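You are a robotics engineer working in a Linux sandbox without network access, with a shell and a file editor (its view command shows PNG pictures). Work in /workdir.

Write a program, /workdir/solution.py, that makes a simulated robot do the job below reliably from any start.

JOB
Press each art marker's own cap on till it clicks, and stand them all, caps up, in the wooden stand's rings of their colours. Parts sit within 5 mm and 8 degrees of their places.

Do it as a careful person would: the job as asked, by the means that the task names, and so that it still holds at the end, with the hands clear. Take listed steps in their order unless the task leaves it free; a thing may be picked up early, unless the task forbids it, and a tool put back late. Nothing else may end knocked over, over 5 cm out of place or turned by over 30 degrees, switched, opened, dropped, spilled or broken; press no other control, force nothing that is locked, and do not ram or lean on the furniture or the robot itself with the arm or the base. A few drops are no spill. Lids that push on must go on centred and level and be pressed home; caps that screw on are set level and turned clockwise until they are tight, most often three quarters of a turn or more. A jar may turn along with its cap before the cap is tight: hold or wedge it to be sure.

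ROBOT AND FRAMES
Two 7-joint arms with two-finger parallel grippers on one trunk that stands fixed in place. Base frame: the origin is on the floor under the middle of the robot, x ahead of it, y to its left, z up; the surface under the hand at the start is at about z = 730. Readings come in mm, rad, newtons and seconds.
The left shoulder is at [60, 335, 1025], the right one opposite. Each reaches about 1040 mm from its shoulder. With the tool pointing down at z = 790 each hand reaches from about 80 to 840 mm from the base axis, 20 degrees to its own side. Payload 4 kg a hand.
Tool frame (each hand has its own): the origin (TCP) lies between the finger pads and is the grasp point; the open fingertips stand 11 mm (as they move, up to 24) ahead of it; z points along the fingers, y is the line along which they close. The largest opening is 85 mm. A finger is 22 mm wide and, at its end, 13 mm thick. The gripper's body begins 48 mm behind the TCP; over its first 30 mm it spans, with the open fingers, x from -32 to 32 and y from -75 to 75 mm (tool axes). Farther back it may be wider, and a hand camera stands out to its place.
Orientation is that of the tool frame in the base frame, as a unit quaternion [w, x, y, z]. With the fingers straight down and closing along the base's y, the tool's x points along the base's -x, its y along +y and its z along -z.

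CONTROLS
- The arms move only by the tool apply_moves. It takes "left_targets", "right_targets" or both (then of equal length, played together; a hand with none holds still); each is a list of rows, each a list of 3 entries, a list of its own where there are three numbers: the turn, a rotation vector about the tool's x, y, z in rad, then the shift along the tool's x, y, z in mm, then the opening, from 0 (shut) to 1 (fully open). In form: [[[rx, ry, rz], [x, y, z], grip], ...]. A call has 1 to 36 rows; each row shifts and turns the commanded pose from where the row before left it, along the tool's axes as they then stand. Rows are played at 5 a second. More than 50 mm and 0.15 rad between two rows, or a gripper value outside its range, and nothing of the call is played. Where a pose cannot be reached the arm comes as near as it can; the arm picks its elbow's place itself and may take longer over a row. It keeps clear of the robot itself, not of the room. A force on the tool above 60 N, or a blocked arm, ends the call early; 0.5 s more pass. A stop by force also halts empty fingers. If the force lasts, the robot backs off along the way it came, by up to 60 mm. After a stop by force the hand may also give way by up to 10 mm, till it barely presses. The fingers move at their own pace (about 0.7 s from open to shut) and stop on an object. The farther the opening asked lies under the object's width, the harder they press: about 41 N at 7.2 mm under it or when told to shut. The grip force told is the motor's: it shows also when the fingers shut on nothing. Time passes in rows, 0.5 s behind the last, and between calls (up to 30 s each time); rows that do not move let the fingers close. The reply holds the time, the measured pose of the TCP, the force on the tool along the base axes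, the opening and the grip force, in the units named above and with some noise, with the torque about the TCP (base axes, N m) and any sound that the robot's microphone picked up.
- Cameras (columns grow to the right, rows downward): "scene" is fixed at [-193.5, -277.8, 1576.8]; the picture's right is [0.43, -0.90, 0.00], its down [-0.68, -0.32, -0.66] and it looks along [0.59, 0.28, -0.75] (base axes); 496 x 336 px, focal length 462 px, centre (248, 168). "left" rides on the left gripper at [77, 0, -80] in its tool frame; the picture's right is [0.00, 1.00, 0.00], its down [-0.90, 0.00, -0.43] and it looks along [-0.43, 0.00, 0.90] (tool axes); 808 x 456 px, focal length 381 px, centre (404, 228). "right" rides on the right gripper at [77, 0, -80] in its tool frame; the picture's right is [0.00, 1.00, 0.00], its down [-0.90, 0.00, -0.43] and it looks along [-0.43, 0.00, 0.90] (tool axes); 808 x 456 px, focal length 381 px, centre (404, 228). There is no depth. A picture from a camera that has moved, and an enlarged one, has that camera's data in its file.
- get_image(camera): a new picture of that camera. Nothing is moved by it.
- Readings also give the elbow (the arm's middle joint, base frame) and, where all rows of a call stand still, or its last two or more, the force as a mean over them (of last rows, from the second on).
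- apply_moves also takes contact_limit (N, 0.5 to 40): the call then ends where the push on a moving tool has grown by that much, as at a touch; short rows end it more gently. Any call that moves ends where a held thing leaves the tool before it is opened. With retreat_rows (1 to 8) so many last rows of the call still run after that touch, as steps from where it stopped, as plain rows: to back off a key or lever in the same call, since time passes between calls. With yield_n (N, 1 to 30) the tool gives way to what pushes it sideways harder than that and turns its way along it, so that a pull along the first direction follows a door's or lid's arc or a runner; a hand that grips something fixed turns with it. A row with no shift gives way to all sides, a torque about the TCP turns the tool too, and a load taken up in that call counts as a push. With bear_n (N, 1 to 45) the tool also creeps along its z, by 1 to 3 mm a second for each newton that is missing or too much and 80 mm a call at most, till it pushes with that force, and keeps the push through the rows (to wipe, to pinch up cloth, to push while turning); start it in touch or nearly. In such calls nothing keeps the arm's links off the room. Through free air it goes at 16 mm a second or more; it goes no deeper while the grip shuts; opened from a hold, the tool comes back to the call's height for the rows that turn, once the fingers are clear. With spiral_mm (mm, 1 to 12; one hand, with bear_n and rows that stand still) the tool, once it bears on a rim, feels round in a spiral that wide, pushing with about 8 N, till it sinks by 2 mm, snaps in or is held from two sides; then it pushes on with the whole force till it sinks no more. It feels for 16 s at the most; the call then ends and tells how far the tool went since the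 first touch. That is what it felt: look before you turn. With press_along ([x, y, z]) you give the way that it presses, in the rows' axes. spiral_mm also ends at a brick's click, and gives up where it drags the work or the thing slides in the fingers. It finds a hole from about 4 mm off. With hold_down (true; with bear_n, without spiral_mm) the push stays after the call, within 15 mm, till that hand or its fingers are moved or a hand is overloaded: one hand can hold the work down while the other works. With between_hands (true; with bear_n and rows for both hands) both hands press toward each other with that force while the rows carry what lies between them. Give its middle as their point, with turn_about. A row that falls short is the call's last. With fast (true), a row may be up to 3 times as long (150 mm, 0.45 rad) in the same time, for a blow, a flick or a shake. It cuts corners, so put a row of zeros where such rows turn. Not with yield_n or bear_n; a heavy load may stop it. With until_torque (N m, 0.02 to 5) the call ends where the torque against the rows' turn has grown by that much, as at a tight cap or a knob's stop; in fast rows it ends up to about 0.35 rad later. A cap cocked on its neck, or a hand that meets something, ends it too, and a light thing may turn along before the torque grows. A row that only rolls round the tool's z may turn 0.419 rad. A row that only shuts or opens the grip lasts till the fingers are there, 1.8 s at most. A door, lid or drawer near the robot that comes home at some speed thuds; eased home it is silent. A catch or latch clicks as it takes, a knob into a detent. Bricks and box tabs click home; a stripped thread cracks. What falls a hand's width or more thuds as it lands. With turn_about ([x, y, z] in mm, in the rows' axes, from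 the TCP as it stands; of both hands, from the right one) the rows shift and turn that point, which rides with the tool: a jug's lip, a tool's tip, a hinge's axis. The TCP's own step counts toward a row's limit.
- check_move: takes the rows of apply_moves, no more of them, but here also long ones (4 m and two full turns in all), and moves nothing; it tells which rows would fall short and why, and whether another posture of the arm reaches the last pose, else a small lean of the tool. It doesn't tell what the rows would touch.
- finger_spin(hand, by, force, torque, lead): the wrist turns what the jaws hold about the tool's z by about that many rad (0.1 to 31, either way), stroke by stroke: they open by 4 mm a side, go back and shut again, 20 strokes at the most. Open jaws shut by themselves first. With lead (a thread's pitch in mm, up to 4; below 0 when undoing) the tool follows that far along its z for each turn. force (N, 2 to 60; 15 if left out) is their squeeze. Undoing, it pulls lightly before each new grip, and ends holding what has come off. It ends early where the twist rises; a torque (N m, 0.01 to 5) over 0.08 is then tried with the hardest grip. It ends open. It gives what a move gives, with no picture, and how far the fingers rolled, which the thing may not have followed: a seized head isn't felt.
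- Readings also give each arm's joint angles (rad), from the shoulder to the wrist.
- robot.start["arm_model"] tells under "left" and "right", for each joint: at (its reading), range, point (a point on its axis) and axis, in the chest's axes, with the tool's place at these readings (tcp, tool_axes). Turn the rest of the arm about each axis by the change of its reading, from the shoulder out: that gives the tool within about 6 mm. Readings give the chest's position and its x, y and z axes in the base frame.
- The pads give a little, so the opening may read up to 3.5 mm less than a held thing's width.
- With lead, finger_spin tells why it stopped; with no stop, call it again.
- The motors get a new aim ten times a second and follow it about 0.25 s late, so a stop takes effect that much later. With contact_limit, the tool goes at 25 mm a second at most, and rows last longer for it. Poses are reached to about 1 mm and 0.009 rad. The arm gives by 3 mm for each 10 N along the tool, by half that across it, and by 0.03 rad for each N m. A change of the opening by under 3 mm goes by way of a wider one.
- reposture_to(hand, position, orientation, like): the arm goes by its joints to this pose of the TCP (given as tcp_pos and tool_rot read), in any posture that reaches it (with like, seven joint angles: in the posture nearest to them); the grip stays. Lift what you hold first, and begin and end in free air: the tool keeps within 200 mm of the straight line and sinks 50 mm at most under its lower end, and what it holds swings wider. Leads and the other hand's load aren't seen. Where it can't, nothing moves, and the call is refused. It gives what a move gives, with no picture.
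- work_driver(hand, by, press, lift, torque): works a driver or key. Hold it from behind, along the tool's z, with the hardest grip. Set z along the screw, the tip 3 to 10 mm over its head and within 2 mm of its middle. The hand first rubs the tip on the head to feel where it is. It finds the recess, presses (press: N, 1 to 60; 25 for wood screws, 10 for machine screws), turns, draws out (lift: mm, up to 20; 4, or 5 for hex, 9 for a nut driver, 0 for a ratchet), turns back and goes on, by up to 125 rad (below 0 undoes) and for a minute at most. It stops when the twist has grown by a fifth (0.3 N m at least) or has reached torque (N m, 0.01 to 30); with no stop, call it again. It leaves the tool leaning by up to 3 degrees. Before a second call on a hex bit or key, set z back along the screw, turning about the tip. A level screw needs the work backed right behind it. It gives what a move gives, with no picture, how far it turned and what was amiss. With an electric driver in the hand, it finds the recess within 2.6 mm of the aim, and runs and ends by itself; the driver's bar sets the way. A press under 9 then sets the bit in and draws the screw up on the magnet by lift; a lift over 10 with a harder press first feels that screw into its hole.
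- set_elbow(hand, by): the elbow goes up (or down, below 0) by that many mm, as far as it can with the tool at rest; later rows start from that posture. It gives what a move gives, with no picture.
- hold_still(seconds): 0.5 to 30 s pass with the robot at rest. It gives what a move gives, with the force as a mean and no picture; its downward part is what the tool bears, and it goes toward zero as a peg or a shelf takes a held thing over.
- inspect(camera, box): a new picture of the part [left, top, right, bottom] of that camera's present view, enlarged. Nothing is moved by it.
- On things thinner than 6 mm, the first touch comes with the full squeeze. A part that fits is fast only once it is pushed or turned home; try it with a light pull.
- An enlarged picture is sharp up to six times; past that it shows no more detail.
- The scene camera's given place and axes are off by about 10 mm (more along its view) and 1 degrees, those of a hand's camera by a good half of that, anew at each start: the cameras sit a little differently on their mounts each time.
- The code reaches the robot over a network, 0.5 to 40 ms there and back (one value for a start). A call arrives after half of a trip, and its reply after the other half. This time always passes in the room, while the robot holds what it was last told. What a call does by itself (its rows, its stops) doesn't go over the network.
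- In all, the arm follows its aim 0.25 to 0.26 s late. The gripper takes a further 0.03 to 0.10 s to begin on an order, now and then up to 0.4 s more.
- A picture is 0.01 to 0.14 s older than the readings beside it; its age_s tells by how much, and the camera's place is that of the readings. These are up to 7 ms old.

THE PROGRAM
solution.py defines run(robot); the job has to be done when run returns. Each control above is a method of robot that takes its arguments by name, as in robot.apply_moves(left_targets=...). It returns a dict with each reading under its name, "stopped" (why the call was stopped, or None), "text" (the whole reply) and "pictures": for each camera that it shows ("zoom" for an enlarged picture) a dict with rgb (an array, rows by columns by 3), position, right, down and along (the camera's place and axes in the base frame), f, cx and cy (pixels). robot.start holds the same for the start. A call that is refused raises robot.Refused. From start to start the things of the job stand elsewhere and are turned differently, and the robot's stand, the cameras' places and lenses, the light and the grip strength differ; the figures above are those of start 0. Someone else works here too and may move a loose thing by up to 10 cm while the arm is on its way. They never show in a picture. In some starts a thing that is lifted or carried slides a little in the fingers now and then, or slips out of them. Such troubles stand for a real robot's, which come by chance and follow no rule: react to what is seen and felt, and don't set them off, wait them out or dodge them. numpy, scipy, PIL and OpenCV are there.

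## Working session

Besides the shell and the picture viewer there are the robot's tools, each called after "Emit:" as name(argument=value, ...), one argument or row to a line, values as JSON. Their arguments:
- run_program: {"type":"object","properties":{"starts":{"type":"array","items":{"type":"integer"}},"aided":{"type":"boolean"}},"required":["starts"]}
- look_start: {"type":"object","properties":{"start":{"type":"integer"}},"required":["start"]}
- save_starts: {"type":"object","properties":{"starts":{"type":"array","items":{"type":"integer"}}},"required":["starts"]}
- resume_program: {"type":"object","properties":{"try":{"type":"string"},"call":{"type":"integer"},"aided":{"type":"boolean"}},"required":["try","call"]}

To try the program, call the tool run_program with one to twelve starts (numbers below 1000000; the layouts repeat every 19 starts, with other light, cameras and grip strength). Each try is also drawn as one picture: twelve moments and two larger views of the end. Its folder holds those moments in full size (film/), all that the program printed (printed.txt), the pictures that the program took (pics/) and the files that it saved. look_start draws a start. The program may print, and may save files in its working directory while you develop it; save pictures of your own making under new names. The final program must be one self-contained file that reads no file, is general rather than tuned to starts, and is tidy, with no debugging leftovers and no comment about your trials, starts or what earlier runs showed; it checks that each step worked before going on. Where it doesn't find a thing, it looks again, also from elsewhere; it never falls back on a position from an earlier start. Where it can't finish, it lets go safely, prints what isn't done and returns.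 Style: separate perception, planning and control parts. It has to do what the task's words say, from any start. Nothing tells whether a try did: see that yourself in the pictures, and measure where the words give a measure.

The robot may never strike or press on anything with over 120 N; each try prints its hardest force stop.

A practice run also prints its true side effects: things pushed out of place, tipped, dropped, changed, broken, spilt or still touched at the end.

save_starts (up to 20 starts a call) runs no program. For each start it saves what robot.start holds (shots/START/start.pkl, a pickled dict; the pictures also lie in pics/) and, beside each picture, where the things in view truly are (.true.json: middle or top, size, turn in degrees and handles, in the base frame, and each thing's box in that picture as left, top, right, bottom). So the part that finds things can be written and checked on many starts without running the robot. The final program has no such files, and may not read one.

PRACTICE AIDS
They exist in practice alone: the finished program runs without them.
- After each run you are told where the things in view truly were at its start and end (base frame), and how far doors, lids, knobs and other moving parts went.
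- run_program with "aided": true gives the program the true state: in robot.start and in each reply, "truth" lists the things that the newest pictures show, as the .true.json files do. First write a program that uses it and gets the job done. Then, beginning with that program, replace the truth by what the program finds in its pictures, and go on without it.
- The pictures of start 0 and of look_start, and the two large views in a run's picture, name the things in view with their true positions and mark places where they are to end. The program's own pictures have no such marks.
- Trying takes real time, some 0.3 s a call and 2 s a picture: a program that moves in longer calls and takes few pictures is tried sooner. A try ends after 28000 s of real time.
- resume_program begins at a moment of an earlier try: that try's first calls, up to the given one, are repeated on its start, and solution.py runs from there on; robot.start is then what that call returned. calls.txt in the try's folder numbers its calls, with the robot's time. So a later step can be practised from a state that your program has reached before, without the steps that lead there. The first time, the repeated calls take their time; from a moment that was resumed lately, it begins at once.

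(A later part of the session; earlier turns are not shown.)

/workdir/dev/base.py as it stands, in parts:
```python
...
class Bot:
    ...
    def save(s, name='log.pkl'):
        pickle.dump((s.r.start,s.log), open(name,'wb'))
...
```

```bash
cd /workdir; cut -c1-220 runs/004_start0/printed.txt | sed 's/  */ /g'; ls runs/004_start0/pics/*.png
```

```text
[1] a right [ 481.1 -332.2 898.9] err [ 1.1 -2.2 -1.1] [0.11 0. 0. ] F [-0.1, -0.5, 0.1] w 85.4 0.1 q [-0.73 0.77 -1.2 1.79 0.79 1.16 2.41] el [ 269. -529. 1329.] t 1.6
[2] hold right [ 481.1 -332. 899.3] err [ 1.1 -2. -0.7] [ 0. -0.11 0. ] F [0.6, 0.0, 0.1] w 85.4 0.1 q [-0.73 0.77 -1.2 1.79 0.79 1.16 2.41] el [ 266. -527. 1335.] t 2.6
[3] hold right [ 481.1 -332. 899.3] err [ 1.1 -2. -0.7] [ 0. -0.11 0. ] F [0.2, 0.5, -1.0] w 85.4 0.1 q [-0.73 0.77 -1.2 1.79 0.79 1.16 2.41] el [ 271. -529. 1330.] t 4.1
[4] b right [ 480.4 -330.4 779.2] err [ 0.4 -0.4 -0.8] [-0.11 0.34 0.11] F [-0.7, 0.4, -0.1] w 0.2 33.3 q [-0.62 0.95 -1. 1.91 1.03 0.92 2.23] el [ 330. -532. 1273.] t 5.3
[5] hold right [ 480.3 -330.9 778.8] err [ 0.3 -0.9 -1.2] [-0.11 0.23 0. ] F [-0.2, -0.4, -0.8] w 0.2 33.0 q [-0.62 0.95 -1. 1.91 1.03 0.92 2.23] el [ 329. -536. 1274.] t 6.3
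[6] hold right [ 480.3 -330.9 778.7] err [ 0.3 -0.9 -1.3] [-0.11 0.23 0. ] F [0.3, 0.4, -0.1] w 0.2 32.9 q [-0.62 0.95 -1. 1.91 1.03 0.92 2.23] el [ 329. -536. 1274.] t 7.8
[7] touch right [ 480.7 -330. 754.6] err [ 0.7 0. 14.6] [-0.11 0.23 0. ] F [0.5, 0.6, -0.7] w 0.2 32.8 q [-0.59 0.98 -0.95 1.92 1.09 0.87 2.19] el [ 341. -533. 1263.] t 9.8
 !! stopped in row 1 (right hand): the force on the tool changed by as much as was asked; the commanded pose now lies on the row's line, as far along as the tool got ["stopped in row 1 (right hand): the force on the 
[8] hold right [ 480.1 -330.4 755.6] err [ 0.1 -0.4 15.6] [-0.11 0.11 0. ] F [1.3, 0.6, 0.0] w 0.2 32.8 q [-0.6 0.98 -0.95 1.92 1.09 0.87 2.19] el [ 342. -532. 1264.] t 10.8
[9] zero right [ 480.1 -330.4 755.5] err [ 0. 0. -0.1] [ 0. 0.11 -0. ] F [0.1, 0.0, -0.3] w 0.2 32.2 q [-0.6 0.98 -0.95 1.92 1.09 0.87 2.19] el [ 342. -532. 1264.] t 11.5
[10] up right [ 479.9 -331.5 765.9] err [-0.2 -1.1 0.3] [0. 0. 0.] F [-0.2, -0.4, 0.0] w 25.8 0.1 q [-0.61 0.96 -0.97 1.92 1.06 0.89 2.21] el [ 337. -533. 1268.] t 12.3
[11] hold right [ 480. -331.3 765.8] err [-0.1 -0.9 0.2] [ 0. 0.11 -0. ] F [0.0, -0.7, 0.0] w 25.8 0.1 q [-0.61 0.96 -0.97 1.92 1.06 0.89 2.21] el [ 337. -532. 1268.] t 13.3
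[12] touch right [ 479.4 -329.9 753.7] err [-0.6 0.1 13.7] [0. 0.23 0. ] F [-0.7, -0.5, 1.1] w 25.8 0.1 q [-0.59 0.98 -0.95 1.93 1.09 0.87 2.19] el [ 344. -532. 1265.] t 15.5
 !! stopped in row 8 (right hand): the force on the tool changed by as much as was asked; the commanded pose now lies on the row's line, as far along as the tool got ["stopped in row 8 (right hand): the force on the 
[13] hold right [ 479.6 -329.8 753.7] err [-0.4 0.2 13.7] [-0.11 0.23 0. ] F [0.6, 0.8, 0.6] w 25.8 0.0 q [-0.59 0.98 -0.95 1.93 1.09 0.87 2.19] el [ 344. -532. 1265.] t 16.5
[14] up right [ 480.6 -330.4 800.6] err [ 0.6 -0.4 0.6] [ 0.23 -0.34 0.11] F [-0.6, 0.6, -0.3] w 34.1 0.1 q [-0.64 0.9 -1.03 1.91 0.98 0.94 2.26] el [ 317. -530. 1288.] t 17.4
[15] hold right [ 480.7 -329.9 799.9] err [ 0.7 0.1 -0.1] [ 0.23 -0.23 0.11] F [0.7, 0.7, -0.5] w 34.1 0.1 q [-0.64 0.91 -1.03 1.9 0.98 0.94 2.26] el [ 320. -532. 1290.] t 18.4
[16] g0.30 right [ 480.7 -329.9 799.9] err [ 0.7 0.1 -0.1] [ 0.23 -0.23 0.11] F [-0.1, -0.1, -0.5] w 26.1 0.1 q [-0.64 0.91 -1.03 1.9 0.98 0.94 2.26] el [ 320. -532. 1290.] t 19.4
[17] g0.25 right [ 480.7 -329.9 799.9] err [ 0.7 0.1 -0.1] [ 0.23 -0.23 0.11] F [-0.1, -0.4, 0.5] w 20.7 0.1 q [-0.64 0.91 -1.03 1.9 0.98 0.94 2.26] el [ 320. -532. 1290.] t 20.1
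[18] g0.20 right [ 480.7 -329.9 799.9] err [ 0.7 0.1 -0.1] [ 0.23 -0.23 0.11] F [0.4, 1.0, -0.1] w 17.0 0.0 q [-0.64 0.91 -1.03 1.9 0.98 0.94 2.26] el [ 320. -532. 1290.] t 21.3
[19] g0.10 right [ 480.7 -329.9 799.9] err [ 0.7 0.1 -0.1] [ 0.23 -0.23 0.11] F [-0.5, -0.4, 0.2] w 8.1 0.0 q [-0.64 0.91 -1.03 1.9 0.98 0.94 2.26] el [ 320. -532. 1290.] t 22.3
[20] over left [474.3 239.6 795. ] err [-0.71 -1.88 -1. ] [-0. 0.11 0.09] F [0.2, 0.4, 0.6] w 33.7 0.1 q [-0.11 0.69 -0.47 1.9 0.49 0.67 2.42] el [ 324. 366. 1349.] t 24.8
[20] over right [ 290.6 -196.9 796.8] err [-0.4 0.1 0.8] [ 0.34 -0.12 0.28] F [0.2, -0.4, 0.4] w 34.1 0.1 q [-0.19 0.68 -0.99 2.4 1.09 0.63 1.44] el [ 312. -387. 1356.] t 24.8
[23] down left [474.7 239.6 756.4] err [-0.31 -1.88 0.4 ] [-0. 0.11 -0.02] F [0.7, 0.2, -0.8] w 33.7 0.0 q [-0.06 0.76 -0.4 1.92 0.53 0.56 2.4 ] el [ 349. 349. 1332.] t 26.2
[23] down right [ 290. -197. 755.9] err [-1. 0. -0.1] [ 0.34 -0.12 0.28] F [-0.1, 0.3, 0.3] w 34.1 0.1 q [-0.06 0.76 -0.81 2.43 1.36 0.53 1.2 ] el [ 346. -355. 1334.] t 26.2
[24] shut left [474.5 239.9 756.4] err [-0.51 -1.58 0.4 ] [-0. 0.11 -0.02] F [0.2, 0.2, 0.8] w 15.4 41.0 q [-0.06 0.76 -0.4 1.92 0.53 0.56 2.4 ] el [ 348. 352. 1331.] t 27.4
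[24] shut right [ 290.4 -198.1 756.1] err [-0.6 -1.1 0.1] [ 0.23 -0.12 -0.18] F [-0.6, 0.8, -0.2] w 17.7 40.4 q [-0.07 0.76 -0.81 2.43 1.36 0.53 1.19] el [ 347. -356. 1333.] t 27.4
[27] lift left [474.3 240.2 875.4] err [-0.71 -1.28 -0.6 ] [-0. 0.11 -0.02] F [0.5, -0.4, -0.9] w 15.4 41.3 q [-0.18 0.55 -0.56 1.82 0.38 0.88 2.52] el [ 273. 375. 1383.] t 28.7
[27] lift right [ 290.9 -199.2 876.7] err [-0.1 -2.2 0.7] [ 0.23 -0.12 -0.18] F [0.0, 0.3, -0.4] w 17.7 40.6 q [-0.49 0.58 -1.39 2.29 0.77 0.89 1.7 ] el [ 252. -448. 1379.] t 28.7
[28] mate0 left [380.1 75.1 963. ] err [ 0.1 2.02 -0.08] [ 0.23 0.06 -0.15] F [-0.3, -0.6, -0.4] w 15.4 40.9 q [-0.78 0.77 -1.39 2.13 0.09 0.47 2.68] el [ 257. 541. 1333.] t 34.8
[28] mate0 right [497.1 -72.5 963.3] err [-0.9 -0.62 1.42] [ 0.28 -0.41 0.08] F [0.8, -0.4, -0.6] w 17.7 41.0 q [-0.48 0.69 -0.88 1.78 -0.39 0.71 0.06] el [ 292. -459. 1352.] t 34.8
[29] mate1 left [380.8 13.1 962.6] err [ 0.8 0.02 -0.48] [-0.03 -0.02 0.26] F [0.0, 0.0, -0.8] w 15.4 41.0 q [-0.56 0.73 -1.31 2.1 0.08 0.36 2.58] el [ 286. 485. 1340.] t 36.8
[29] mate1 right [496.6 -12.4 964. ] err [-1.4 -0.52 2.12] [ 0.28 -0.41 0.08] F [0.1, -0.4, 0.3] w 17.7 41.4 q [-0.32 0.69 -0.85 1.75 -0.41 0.64 -0.02] el [ 310. -423. 1351.] t 36.8
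[33] push0 right [488.4 -13. 963.7] err [-1.6 -1.12 1.82] [ 0.28 -0.36 -0.03] F [-0.2, -0.7, -0.3] w 17.7 40.6 q [-0.33 0.68 -0.86 1.78 -0.41 0.62 -0.02] el [ 306. -422. 1354.] t 37.7
[34] push1 right [480.7 -12.6 964. ] err [-1.3 -0.72 2.12] [ 0.28 -0.41 0.08] F [0.4, 0.0, -0.7] w 17.7 41.2 q [-0.34 0.67 -0.87 1.8 -0.42 0.61 -0.01] el [ 299. -422. 1358.] t 38.4
[35] push2 right [472.9 -11.9 963.6] err [-1.1 -0.02 1.72] [ 0.28 -0.36 -0.03] F [0.4, -0.2, -0.3] w 17.7 40.6 q [-0.35 0.66 -0.89 1.83 -0.43 0.59 -0.01] el [ 298. -422. 1359.] t 39.3
[36] push3 right [465.1 -12.6 963.5] err [-0.9 -0.72 1.62] [ 0.28 -0.36 -0.03] F [0.4, -0.8, -0.2] w 17.7 40.8 q [-0.36 0.65 -0.9 1.85 -0.44 0.58 -0. ] el [ 292. -422. 1359.] t 40.0
[37] push4 right [464. -12.7 963.7] err [-0.5 -0.82 1.82] [ 0.28 -0.41 0.08] F [0.5, 1.0, -0.4] w 17.7 41.5 q [-0.36 0.65 -0.9 1.85 -0.44 0.58 -0. ] el [ 292. -422. 1359.] t 40.7
[38] push5 right [462.7 -12.6 963.5] err [-0.3 -0.72 1.62] [ 0.28 -0.41 0.08] F [0.3, -0.1, -0.6] w 17.7 41.2 q [-0.36 0.65 -0.9 1.86 -0.44 0.57 0. ] el [ 290. -427. 1362.] t 41.5
[39] push6 right [461. -12.3 962.9] err [-0.5 -0.42 1.02] [ 0.28 -0.36 -0.03] F [-0.2, 0.2, -0.5] w 17.7 40.8 q [-0.36 0.65 -0.9 1.87 -0.45 0.57 0. ] el [ 295. -426. 1363.] t 42.2
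[40] push7 right [459.6 -12.8 962.9] err [-0.4 -0.92 1.02] [ 0.28 -0.36 -0.03] F [0.6, 0.2, 0.2] w 17.7 40.3 q [-0.36 0.65 -0.91 1.87 -0.45 0.56 0. ] el [ 290. -429. 1362.] t 42.9
[41] push8 right [458.6 -12.8 962.4] err [ 0.1 -0.92 0.52] [ 0.28 -0.36 -0.03] F [0.7, 1.3, -0.7] w 17.7 40.9 q [-0.37 0.65 -0.91 1.87 -0.45 0.56 0.01] el [ 290. -429. 1362.] t 43.6
[42] push9 right [456.5 -12.4 963.1] err [-0.5 -0.52 1.22] [ 0.28 -0.36 -0.03] F [0.2, 1.1, -1.8] w 17.7 41.2 q [-0.37 0.64 -0.91 1.88 -0.45 0.56 0. ] el [ 289. -426. 1364.] t 44.4
[43] push10 right [455.6 -12.4 962.7] err [ 0.1 -0.52 0.82] [ 0.28 -0.36 -0.03] F [0.6, 1.6, -1.1] w 17.7 40.2 q [-0.37 0.64 -0.92 1.89 -0.45 0.56 0.01] el [ 289. -426. 1364.] t 45.1
[44] push11 right [453.1 -12.3 962.9] err [-0.9 -0.42 1.02] [ 0.28 -0.36 -0.03] F [0.7, 0.8, -0.8] w 17.7 40.6 q [-0.37 0.64 -0.92 1.89 -0.46 0.55 0.01] el [ 286. -426. 1366.] t 45.8
[45] push12 right [452.4 -12.3 963. ] err [-0.1 -0.42 1.12] [ 0.28 -0.51 0.04] F [1.3, 1.6, -2.5] w 17.7 40.2 q [-0.37 0.64 -0.92 1.89 -0.46 0.55 0.01] el [ 287. -428. 1364.] t 46.5
[46] push13 right [450.8 -12.5 962.8] err [-0.2 -0.62 0.92] [ 0.28 -0.36 -0.03] F [2.1, 1.0, -2.2] w 17.7 40.9 q [-0.38 0.64 -0.92 1.9 -0.46 0.55 0.01] el [ 284. -428. 1363.] t 47.3
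[47] push14 right [448.5 -12.6 962.8] err [-1. -0.72 0.92] [ 0.28 -0.36 -0.03] F [1.1, 0.0, -1.6] w 17.7 41.1 q [-0.38 0.64 -0.93 1.91 -0.46 0.55 0.01] el [ 284. -428. 1363.] t 48.0
[48] push15 right [447.5 -12.5 963. ] err [-0.5 -0.62 1.12] [ 0.28 -0.51 0.04] F [1.0, 1.6, -0.7] w 17.7 40.5 q [-0.38 0.63 -0.93 1.91 -0.46 0.54 0.01] el [ 288. -428. 1366.] t 48.7
[49] push16 right [446.6 -12.7 962.4] err [ 0.1 -0.82 0.52] [ 0.28 -0.36 -0.03] F [2.1, 1.8, -2.9] w 17.7 40.8 q [-0.38 0.63 -0.93 1.91 -0.46 0.54 0.01] el [ 285. -429. 1367.] t 49.5
[50] push17 right [445.8 -13.2 963.1] err [ 0.8 -1.32 1.22] [ 0.28 -0.53 -0.22] F [3.7, 0.6, -2.2] w 17.7 40.9 q [-0.39 0.63 -0.93 1.92 -0.47 0.53 0.01] el [ 282. -431. 1365.] t 50.2
[51] push18 right [445. -13.2 962.8] err [ 1.5 -1.32 0.92] [ 0.39 -0.63 -0.26] F [4.2, 2.3, -2.5] w 17.7 41.2 q [-0.39 0.63 -0.94 1.93 -0.47 0.53 0.02] el [ 282. -431. 1365.] t 50.9
[52] push19 right [443.6 -13. 962.4] err [ 1.6 -1.12 0.52] [ 0.39 -0.49 -0.32] F [4.8, 3.1, -1.8] w 17.7 40.2 q [-0.39 0.63 -0.94 1.93 -0.47 0.53 0.01] el [ 280. -432. 1367.] t 51.6
 !! None ['heard: snap']
[53] push20 right [443.1 -13.1 962.4] err [ 2.6 -1.22 0.52] [ 0.28 -0.59 -0.37] F [4.8, 3.8, -2.4] w 17.7 40.5 q [-0.39 0.63 -0.94 1.93 -0.47 0.52 0.02] el [ 284. -428. 1371.] t 52.4
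[54] push21 right [442.1 -13.2 962.6] err [ 3.1 -1.32 0.72] [ 0.28 -0.65 -0.52] F [6.4, 2.8, -3.3] w 17.7 40.9 q [-0.39 0.62 -0.94 1.94 -0.48 0.52 0.02] el [ 281. -429. 1367.] t 53.1
[55] push22 right [441.1 -13.9 962.9] err [ 3.6 -2.02 1.02] [ 0.28 -0.61 -0.62] F [7.0, 2.4, -4.3] w 17.7 40.8 q [-0.39 0.62 -0.94 1.94 -0.48 0.52 0.02] el [ 280. -428. 1367.] t 53.8
[56] push23 right [440.6 -13.8 963. ] err [ 4.6 -1.92 1.12] [ 0.28 -0.72 -0.67] F [8.9, 2.8, -5.1] w 17.7 41.4 q [-0.4 0.62 -0.95 1.94 -0.48 0.51 0.02] el [ 280. -428. 1367.] t 54.5
[57] push24 right [439.9 -14.2 962.7] err [ 5.4 -2.32 0.82] [ 0.28 -0.67 -0.77] F [8.6, 2.3, -3.1] w 17.7 40.9 q [-0.4 0.62 -0.95 1.95 -0.48 0.51 0.02] el [ 277. -433. 1370.] t 55.2
[58] push25 right [439.4 -14. 962.6] err [ 6.4 -2.12 0.72] [ 0.28 -0.84 -0.97] F [9.7, 2.8, -3.4] w 17.7 40.7 q [-0.4 0.62 -0.95 1.95 -0.48 0.5 0.02] el [ 277. -431. 1370.] t 56.0
[{'name': 'marker stand', 'centre': [388.0, -24.0, 761.0], 'size': [184.0, 96.0, 62.0], 'yaw': 88.0, 'tilt': 0, 'foot_top_z': [730.0, 792.0]}, {'name': 'red art marker', 'centre': [385.0, -1.0, 950.0], 'size': [15.0, 15.
runs/004_start0/pics/000_left.png
runs/004_start0/pics/000_right.png
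runs/004_start0/pics/000_scene.png
runs/004_start0/pics/025_left.png
runs/004_start0/pics/026_right.png
runs/004_start0/pics/030_left.png
runs/004_start0/pics/031_right.png
runs/004_start0/pics/036_left.png
runs/004_start0/pics/037_right.png
runs/004_start0/pics/038_scene.png
runs/004_start0/pics/068_left.png
runs/004_start0/pics/069_right.png
runs/004_start0/pics/070_scene.png
```

View /workdir/runs/004_start0/film.png

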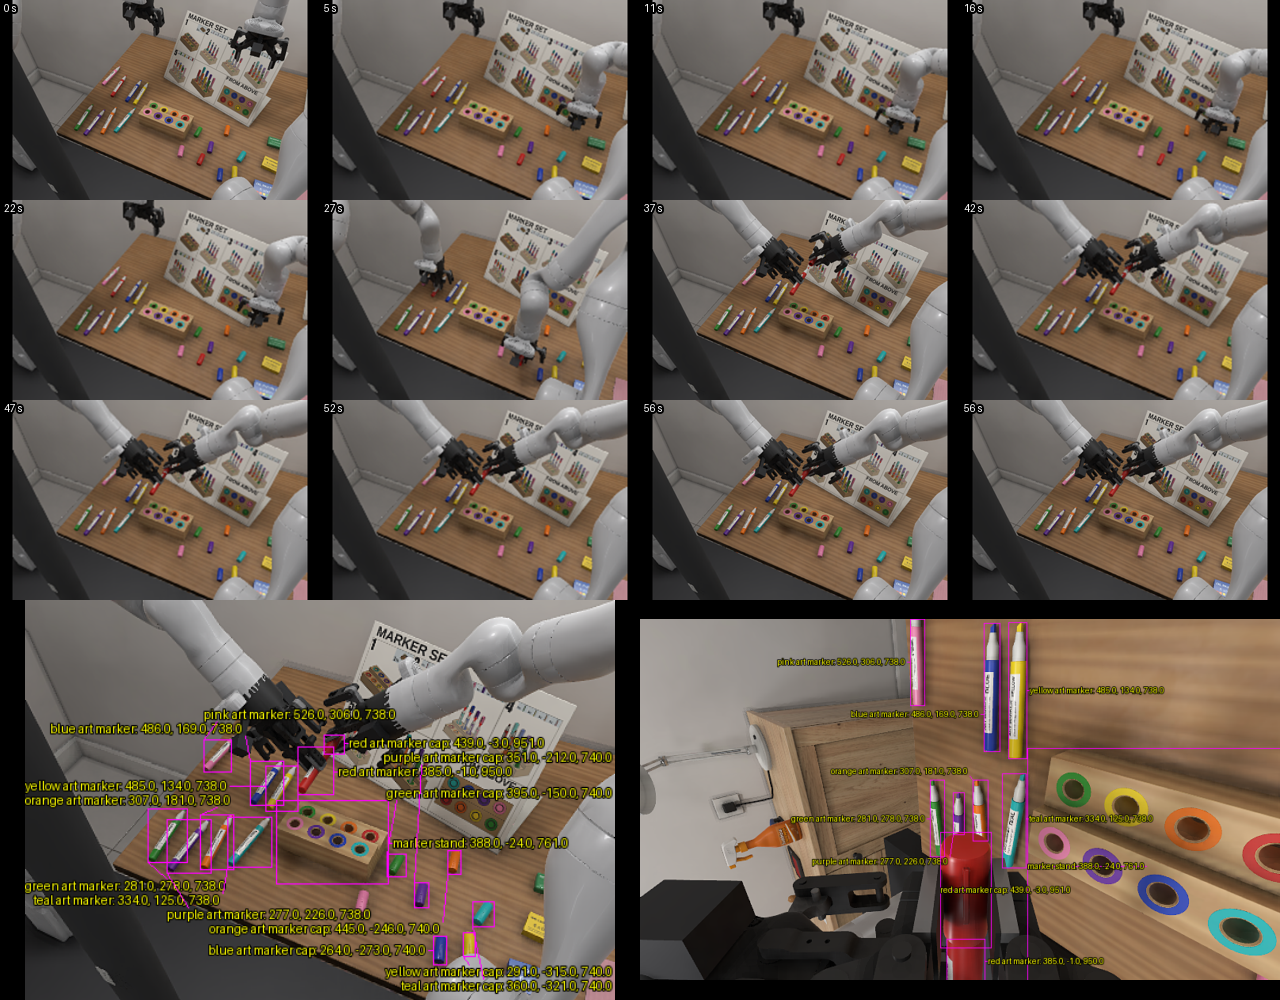

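```bash
cd /workdir; cat > dev/mont.py <<'EOF'
import sys
from PIL import Image, ImageDraw
def mont(files,out,cols=2,scale=1.0):
    ims=[Image.open(f).convert('RGB') for f in files]
    w,h=int(808*scale),int(456*scale)
    W=Image.new('RGB',(w*cols,h*((len(ims)+cols-1)//cols)))
    for k,(im,f) in enumerate(zip(ims,files)):
        s=min(w/im.width,h/im.height); im=im.resize((int(im.width*s),int(im.height*s)),Image.LANCZOS)
        ImageDraw.Draw(im).text((3,3),f.split('/')[-1],fill=(255,255,0))
        W.paste(im,(w*(k%cols),h*(k//cols)))
    W.save(out)
if __name__=='__main__':
    mont(sys.argv[4:],sys.argv[1],int(sys.argv[2]),float(sys.argv[3]))
EOF
P=runs/004_start0/pics; python3 dev/mont.py dev/m.png 2 1 $P/025_left.png $P/026_right.png $P/030_left.png $P/031_right.png $P/036_left.png $P/037_right.png $P/068_left.png $P/069_right.png
python3 -c "
import pickle
st,log=pickle.load(open('runs/004_start0/log.pkl','rb'))
print(log[6][2]['text']); print({k:v for k,v in log[51][2].items() if k not in('truth','text')})
for i in (31,60): print([t for t in log[i][2]['truth'] if t['name'].startswith('red')])
"
```

```text
t: 9.8
left_tcp_pos: [528.3, 126.3, 1024.3]
left_tool_rot: [0.0, 0.0, 1.0, 0.0]
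left_force: [0.6, -0.1, -0.8]
left_wrist_torque: [0.01, 0.0, 0.02]
left_width: 85.2
left_grip_force: 0.0
left_joint angles: [0.072, 0.574, -0.611, 1.244, 0.321, 1.417, 2.487]
left_elbow: [286.9, 319.1, 1379.3]
right_tcp_pos: [480.7, -330.0, 754.6]
right_tool_rot: [-0.002, 0.0, 1.0, -0.001]
right_force: [0.5, 0.6, -0.7]
right_wrist_torque: [-0.02, 0.0, -0.02]
right_width: 0.2
right_grip_force: 32.8
right_joint angles: [-0.595, 0.984, -0.953, 1.922, 1.087, 0.874, 2.187]
right_elbow: [341.3, -533.1, 1262.8]
right joints allow a turn about the tool's z of: [6.283, -1.047]
chest position: [0.0, 0.2, 1024.8]
chest axes: [[1.0, 0.0, 0.0], [0.0, 1.0, 0.0], [0.0, 0.0, 1.0]]
stopped in row 1 (right hand): the force on the tool changed by as much as was asked; the commanded pose now lies on the row's line, as far along as the tool got
{'stopped': None, 't': 51.6, 'left_tcp_pos': [378.7, 12.3, 963.0], 'left_tool_rot': [0.001, 0.003, 0.924, -0.383], 'left_force': [-3.3, -2.5, 2.2], 'left_wrist_torque': [-0.05, -0.09, -0.16], 'left_width': 15.4, 'left_grip_force': 41.0, 'left_joint angles': [-0.564, 0.731, -1.312, 2.101, 0.082, 0.363, 2.58], 'left_elbow': [288.6, 487.9, 1340.7], 'right_tcp_pos': [443.6, -13.0, 962.4], 'right_tool_rot': [-0.386, 0.923, -0.001, 0.005], 'right_force': [4.8, 3.1, -1.8], 'right_wrist_torque': [0.0, -0.05, -0.09], 'right_width': 17.7, 'right_grip_force': 40.2, 'right_joint angles': [-0.387, 0.63, -0.937, 1.927, -0.471, 0.525, 0.014], 'right_elbow': [280.5, -431.7, 1366.8], "right joints allow a turn about the tool's z of": [3.491, -4.538], 'chest position': [0.0, 0.2, 1024.8], 'chest axes': [[1.0, 0.0, 0.0], [0.0, 1.0, 0.0], [0.0, 0.0, 1.0]], 'heard': 'snap', 'pictures': {}}
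[{'name': 'red art marker', 'centre': [391.0, 0.0, 950.0], 'size': [15.0, 15.0, 134.0], 'yaw': -90.0, 'tilt': 90, 'foot_top_z': [939.0, 961.0]}, {'name': 'red art marker cap', 'centre': [496.0, -1.0, 953.0], 'size': [18.0, 19.0, 42.0], 'yaw': -89.0, 'tilt': 90, 'foot_top_z': [939.0, 966.0]}]
[{'name': 'red art marker', 'centre': [385.0, -1.0, 950.0], 'size': [15.0, 15.0, 134.0], 'yaw': -91.0, 'tilt': 90, 'foot_top_z': [939.0, 962.0]}, {'name': 'red art marker cap', 'centre': [439.0, -3.0, 951.0], 'size': [18.0, 19.0, 42.0], 'yaw': -90.0, 'tilt': 89, 'foot_top_z': [938.0, 965.0]}]
```

View /workdir/dev/m.png

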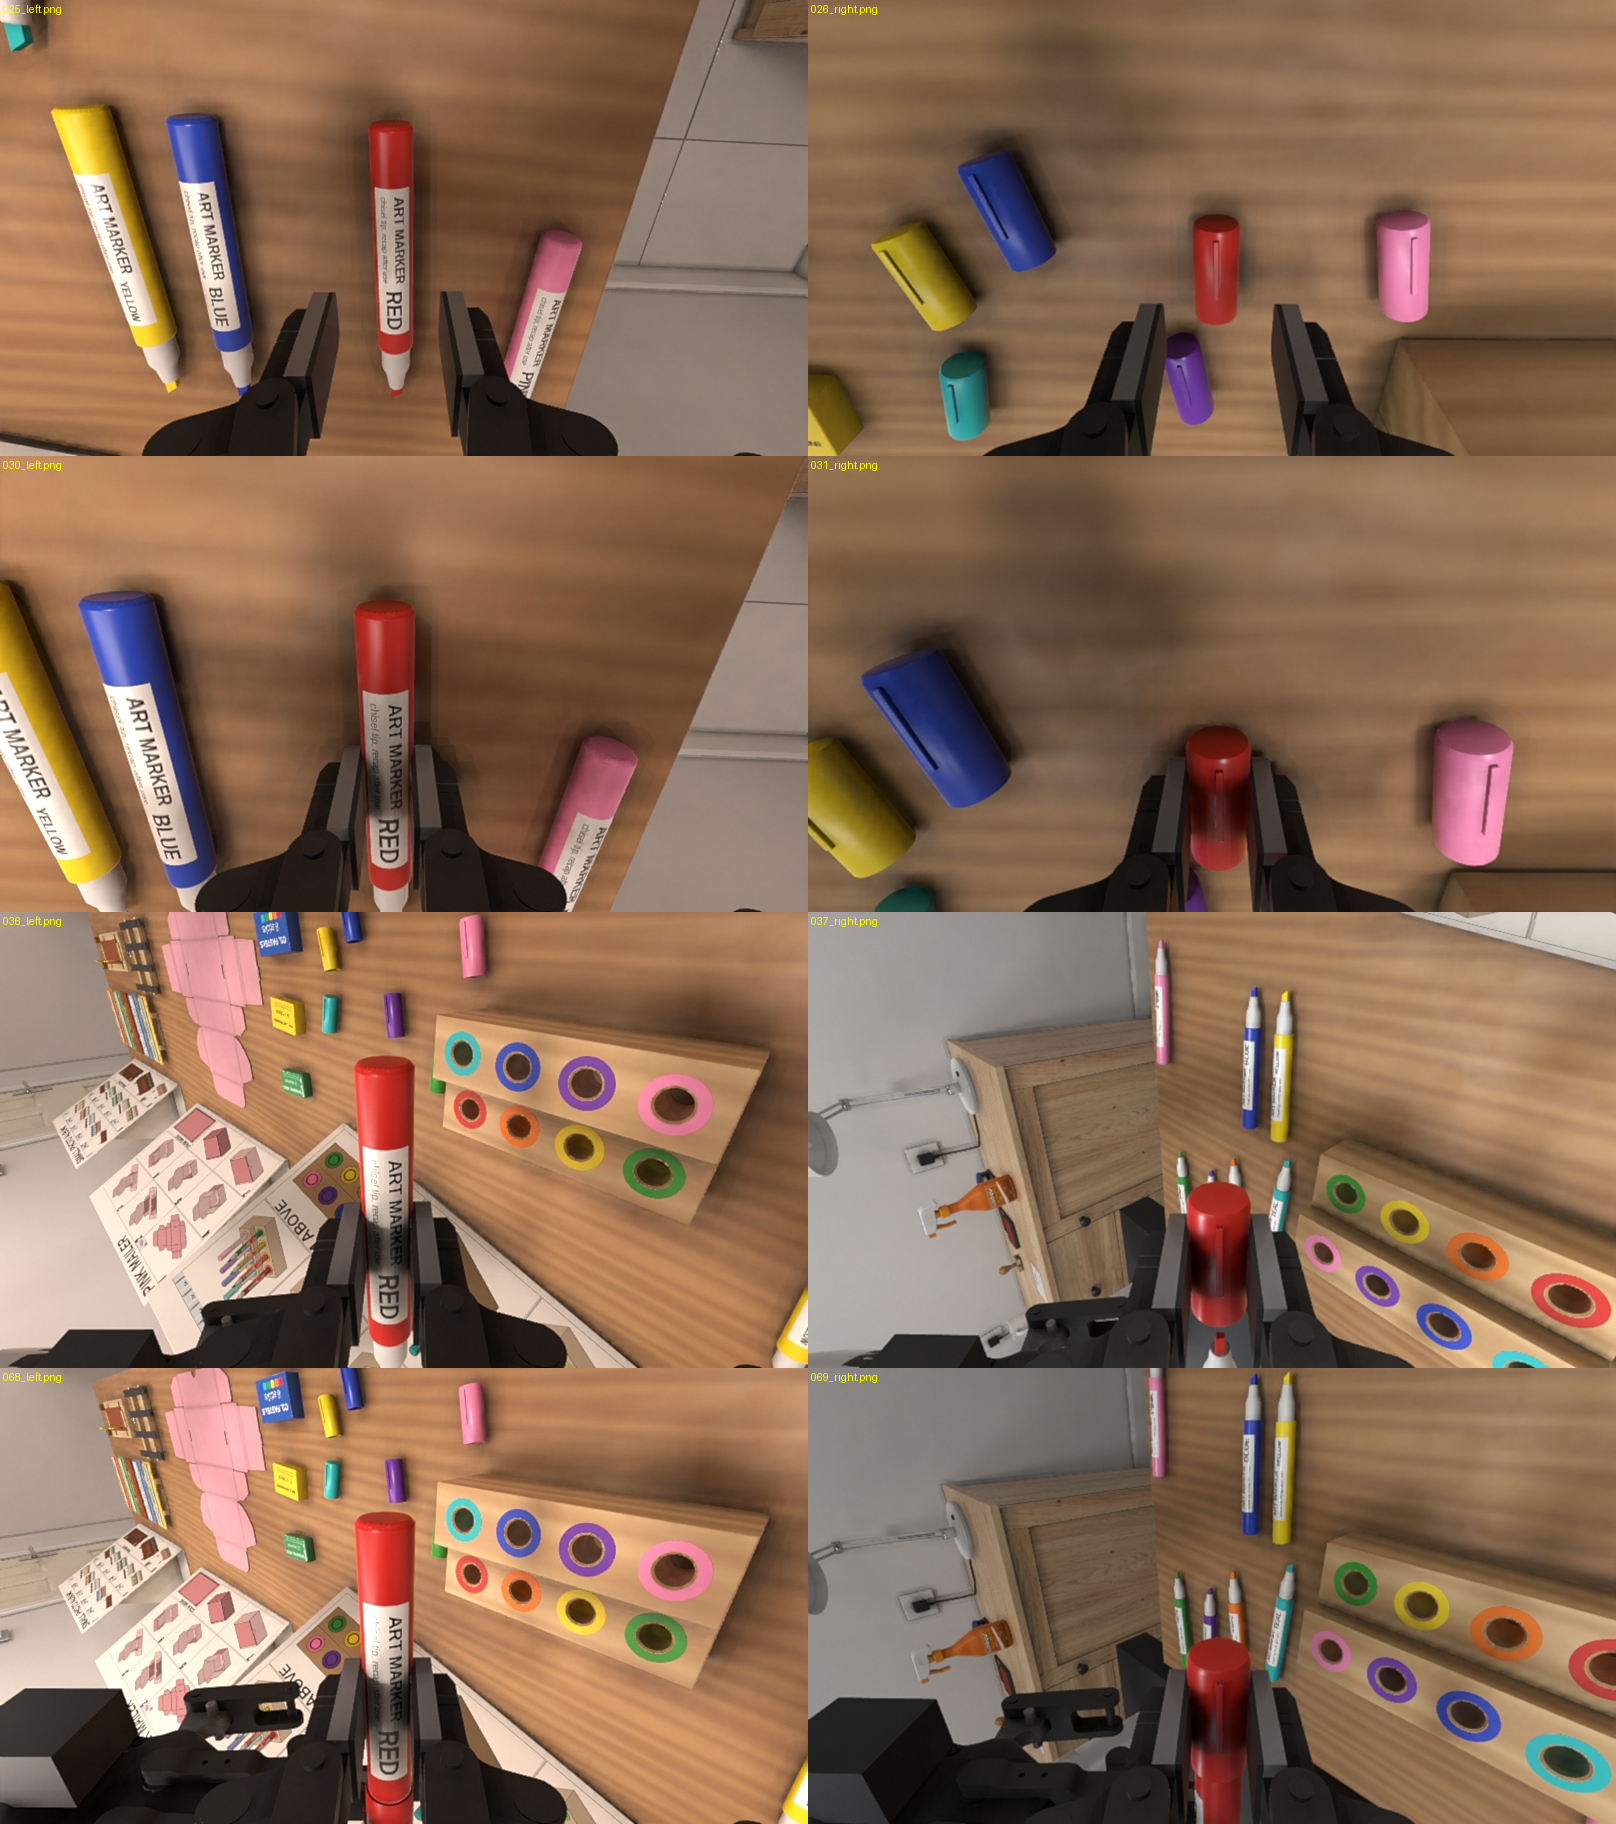

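```bash
cd /workdir; cat > dev/base2.py <<'EOF'
import pickle, time
import numpy as np
from scipy.spatial.transform import Rotation
np.set_printoptions(precision=2, suppress=True, linewidth=200)
DOWN = np.diag([-1., 1., -1.])
EX,EY,EZ=np.eye(3)
SIDE={'left':1,'right':-1}
def turn(v): return Rotation.from_rotvec(v).as_matrix()
def rotvec(R): return Rotation.from_matrix(R).as_rotvec()
def unit(v): return np.asarray(v,float)/np.linalg.norm(v)
def Rz(d): return turn([0,0,np.radians(d)])
def Ry(d): return turn([0,np.radians(d),0])
def Rx(d): return turn([np.radians(d),0,0])
def split(R):
    ax=np.cross(-EZ,R[:,2]); s=np.linalg.norm(ax)
    sw=ax*(np.arctan2(s,-R[2,2])/s) if s>1e-9 else np.zeros(3)
    M=turn(sw).T@R@DOWN
    return sw,np.arctan2(M[1,0],M[0,0])
def posture(h,p,R,swivel=30):
    S=np.array([60,335*SIDE[h],1025.]); W=p-309.5*R[:,2]; d=np.linalg.norm(W-S); u=(W-S)/d
    dd=np.clip(d,244,734); a=(420.8**2-314.4**2+dd*dd)/(2*dd); r=np.sqrt(420.8**2-a*a)
    out=unit(np.cross(EZ,u))*SIDE[h]; up=unit(EZ-u*u[2])
    E=S+a*u+r*(np.cos(np.radians(swivel))*up+np.sin(np.radians(swivel))*out)
    f=R.T@unit(E-W)
    q6=np.arccos(-f[2]); q7=np.arctan2(-SIDE[h]*f[1]*-1,-f[0])
    return d,q6,q7
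def wound(h,p,R):
    sw,psi=split(R)
    az=np.arctan2(p[1]-335*SIDE[h],p[0]-60)-SIDE[h]*np.radians(30)
    mid=az+SIDE[h]*np.pi
    return sw,mid+(psi-mid+np.pi)%(2*np.pi)-np.pi
class Bot:
    def __init__(s, robot):
        s.r = robot; s.last = robot.start; s.log=[]
        s.grip = {h: min(1.,robot.start[h+'_width']/85) for h in SIDE}
        s.cmd={h:s.pose(h) for h in SIDE}
    def pose(s, h, rep=None):
        rep = rep or s.last
        q = rep[h+'_tool_rot']
        return np.array(rep[h+'_tcp_pos'],float), Rotation.from_quat([q[1],q[2],q[3],q[0]]).as_matrix()
    def call(s, name, **kw):
        rep = getattr(s.r, name)(**kw)
        if 'left_tcp_pos' in rep: s.last = rep
        s.log.append((name, kw, rep))
        return rep
    def rows(s,h,a,b,step):
        (s0,y0),(s1,y1)=wound(h,*a),wound(h,*b)
        n=max(1,int(np.ceil(max(np.linalg.norm(b[0]-a[0])/step,np.hypot(np.linalg.norm(s1-s0),y1-y0)/0.125))))
        out=[];p,R=a
        for t in np.arange(1,n+1)/n:
            p2=a[0]+t*(b[0]-a[0]); R2=turn(s0+t*(s1-s0))@turn(EZ*(y0+t*(y1-y0)))@DOWN
            out.append([rotvec(R.T@R2).tolist(),(R.T@(p2-p)).tolist(),float(s.grip[h])]); p,R=p2,R2
        return out
    def go(s, tag='', step=45., extra=0, grips=None, **kw):
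        paths={h:kw.pop(h) for h in SIDE if h in kw}
        if grips: s.grip.update(grips)
        rows={}
        for h,path in paths.items():
            rows[h]=[]; cur=s.cmd[h]
            for p,R in path:
                p=cur[0] if p is None else np.array(p,float); R=cur[1] if R is None else R
                rows[h]+=s.rows(h,cur,(p,R),step); cur=(p,R)
            s.cmd[h]=cur
        n=max(len(r) for r in rows.values())+extra
        for h in rows: rows[h]+=[[[0,0,0],[0,0,0],float(s.grip[h])]]*(n-len(rows[h]))
        bad=False
        for i in range(0,n,36):
            rep=s.call('apply_moves',**{h+'_targets':r[i:i+36] for h,r in rows.items()},**kw)
            bad=bool(rep['stopped']) or 'out of reach' in rep['text']
            if bad: break
        s.show(tag,paths)
        if bad:
            for h in paths: s.rebase(h)
        return rep
    def show(s,tag,hands=('left','right')):
        rep=s.last
        for h in hands:
            p,R=s.pose(h)
            print(f'[{len(s.log)}]',tag,h,p,'err',p-s.cmd[h][0],'%.1f'%np.degrees(np.linalg.norm(rotvec(R@s.cmd[h][1].T))),'F',rep[h+'_force'],'w',rep[h+'_width'],'q',np.array(rep[h+'_joint angles']),'pred',np.array(posture(h,p,R)),'t',rep['t'])
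        odd=[l for l in rep['text'].split('\n') if not l.startswith(('t:','left_','right_','chest','left joints','right joints'))]
        if odd: print('     !!',odd)
    def rebase(s,h): s.cmd[h]=s.pose(h)
    def pic(s,c,tag=''):
        rep=s.call('get_image',camera=c); rep['tag']=tag; rep['state']={k:v for k,v in s.last.items() if k not in('pictures','truth','text','arm_model')}; return rep
    def save(s, name='log.pkl'):
        pickle.dump((s.r.start,s.log), open(name,'wb'))
EOF
cat dev/base2.py > solution.py; cat >> solution.py <<'EOF'
def view(h,target,psi,lean,z):
    R=turn(lean)@Rz(psi)@DOWN
    along=R@unit([-0.3,0,0.95]); cam0=R@[77,0,-80]
    t=(z+cam0[2]-target[2])/-along[2]
    p=target-along*t-cam0
    S=np.array([60,335*SIDE[h],1025.])
    for _ in range(60):
        W=p-309.5*R[:,2]; d=np.linalg.norm(W-S); u=unit((W-S)*[1,1,0])
        if d>705: p=p-5*u
        elif d<275: p=p+5*u
    return p,R
def run(robot):
    b=Bot(robot)
    T={t['name']:t for t in robot.start['truth']}
    st=np.array(T['marker stand']['centre'])+[0,0,20]
    b.go('survey',left=[([330,170,1080],DOWN)],right=[([330,-170,1080],DOWN)],extra=2)
    b.pic('left','survey'); b.pic('right','survey')
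    park={h:([330,380*SIDE[h],1080],Rz(90*SIDE[h])@DOWN) for h in SIDE}
    for h,o in (('left','right'),('right','left')):
        s=SIDE[h]
        b.go('park',**{o:[park[o]]})
        far=np.clip((st[0]-400)/280,0,1)
        rad=unit(np.array([st[0]-60,st[1]-335*s,0])); base=np.cross(rad,EZ)*np.radians(22*far)
        for psi,lean,z in ((0,[0,0,0],1000),(0,[0,0,0],900),(90*s,[0,-.3,0],960),(90*s,[-.3*s,0,0],980),(180*s,[0,-.35,0],980),(250*s,[0,0,0],1000)):
            b.go('cal',extra=3,**{h:[view(h,st,psi,base+lean,z)]})
            b.pic(h,'cal')
        b.go('mid',extra=3,**{h:[([max(st[0]-20,380),st[1]+220*s,1000],Rz(180*s)@DOWN),view(h,st*[1,1,0]+[0,220*s,738],180*s,np.array([0,-.3*far,0]),950)]})
        b.pic(h,'mid')
        b.go('narrow',extra=2,grips={h:0.3},**{h:[(None,None)]})
        b.pic(h,'narrow')
    b.save()
EOF
```

```text
(no output)
```

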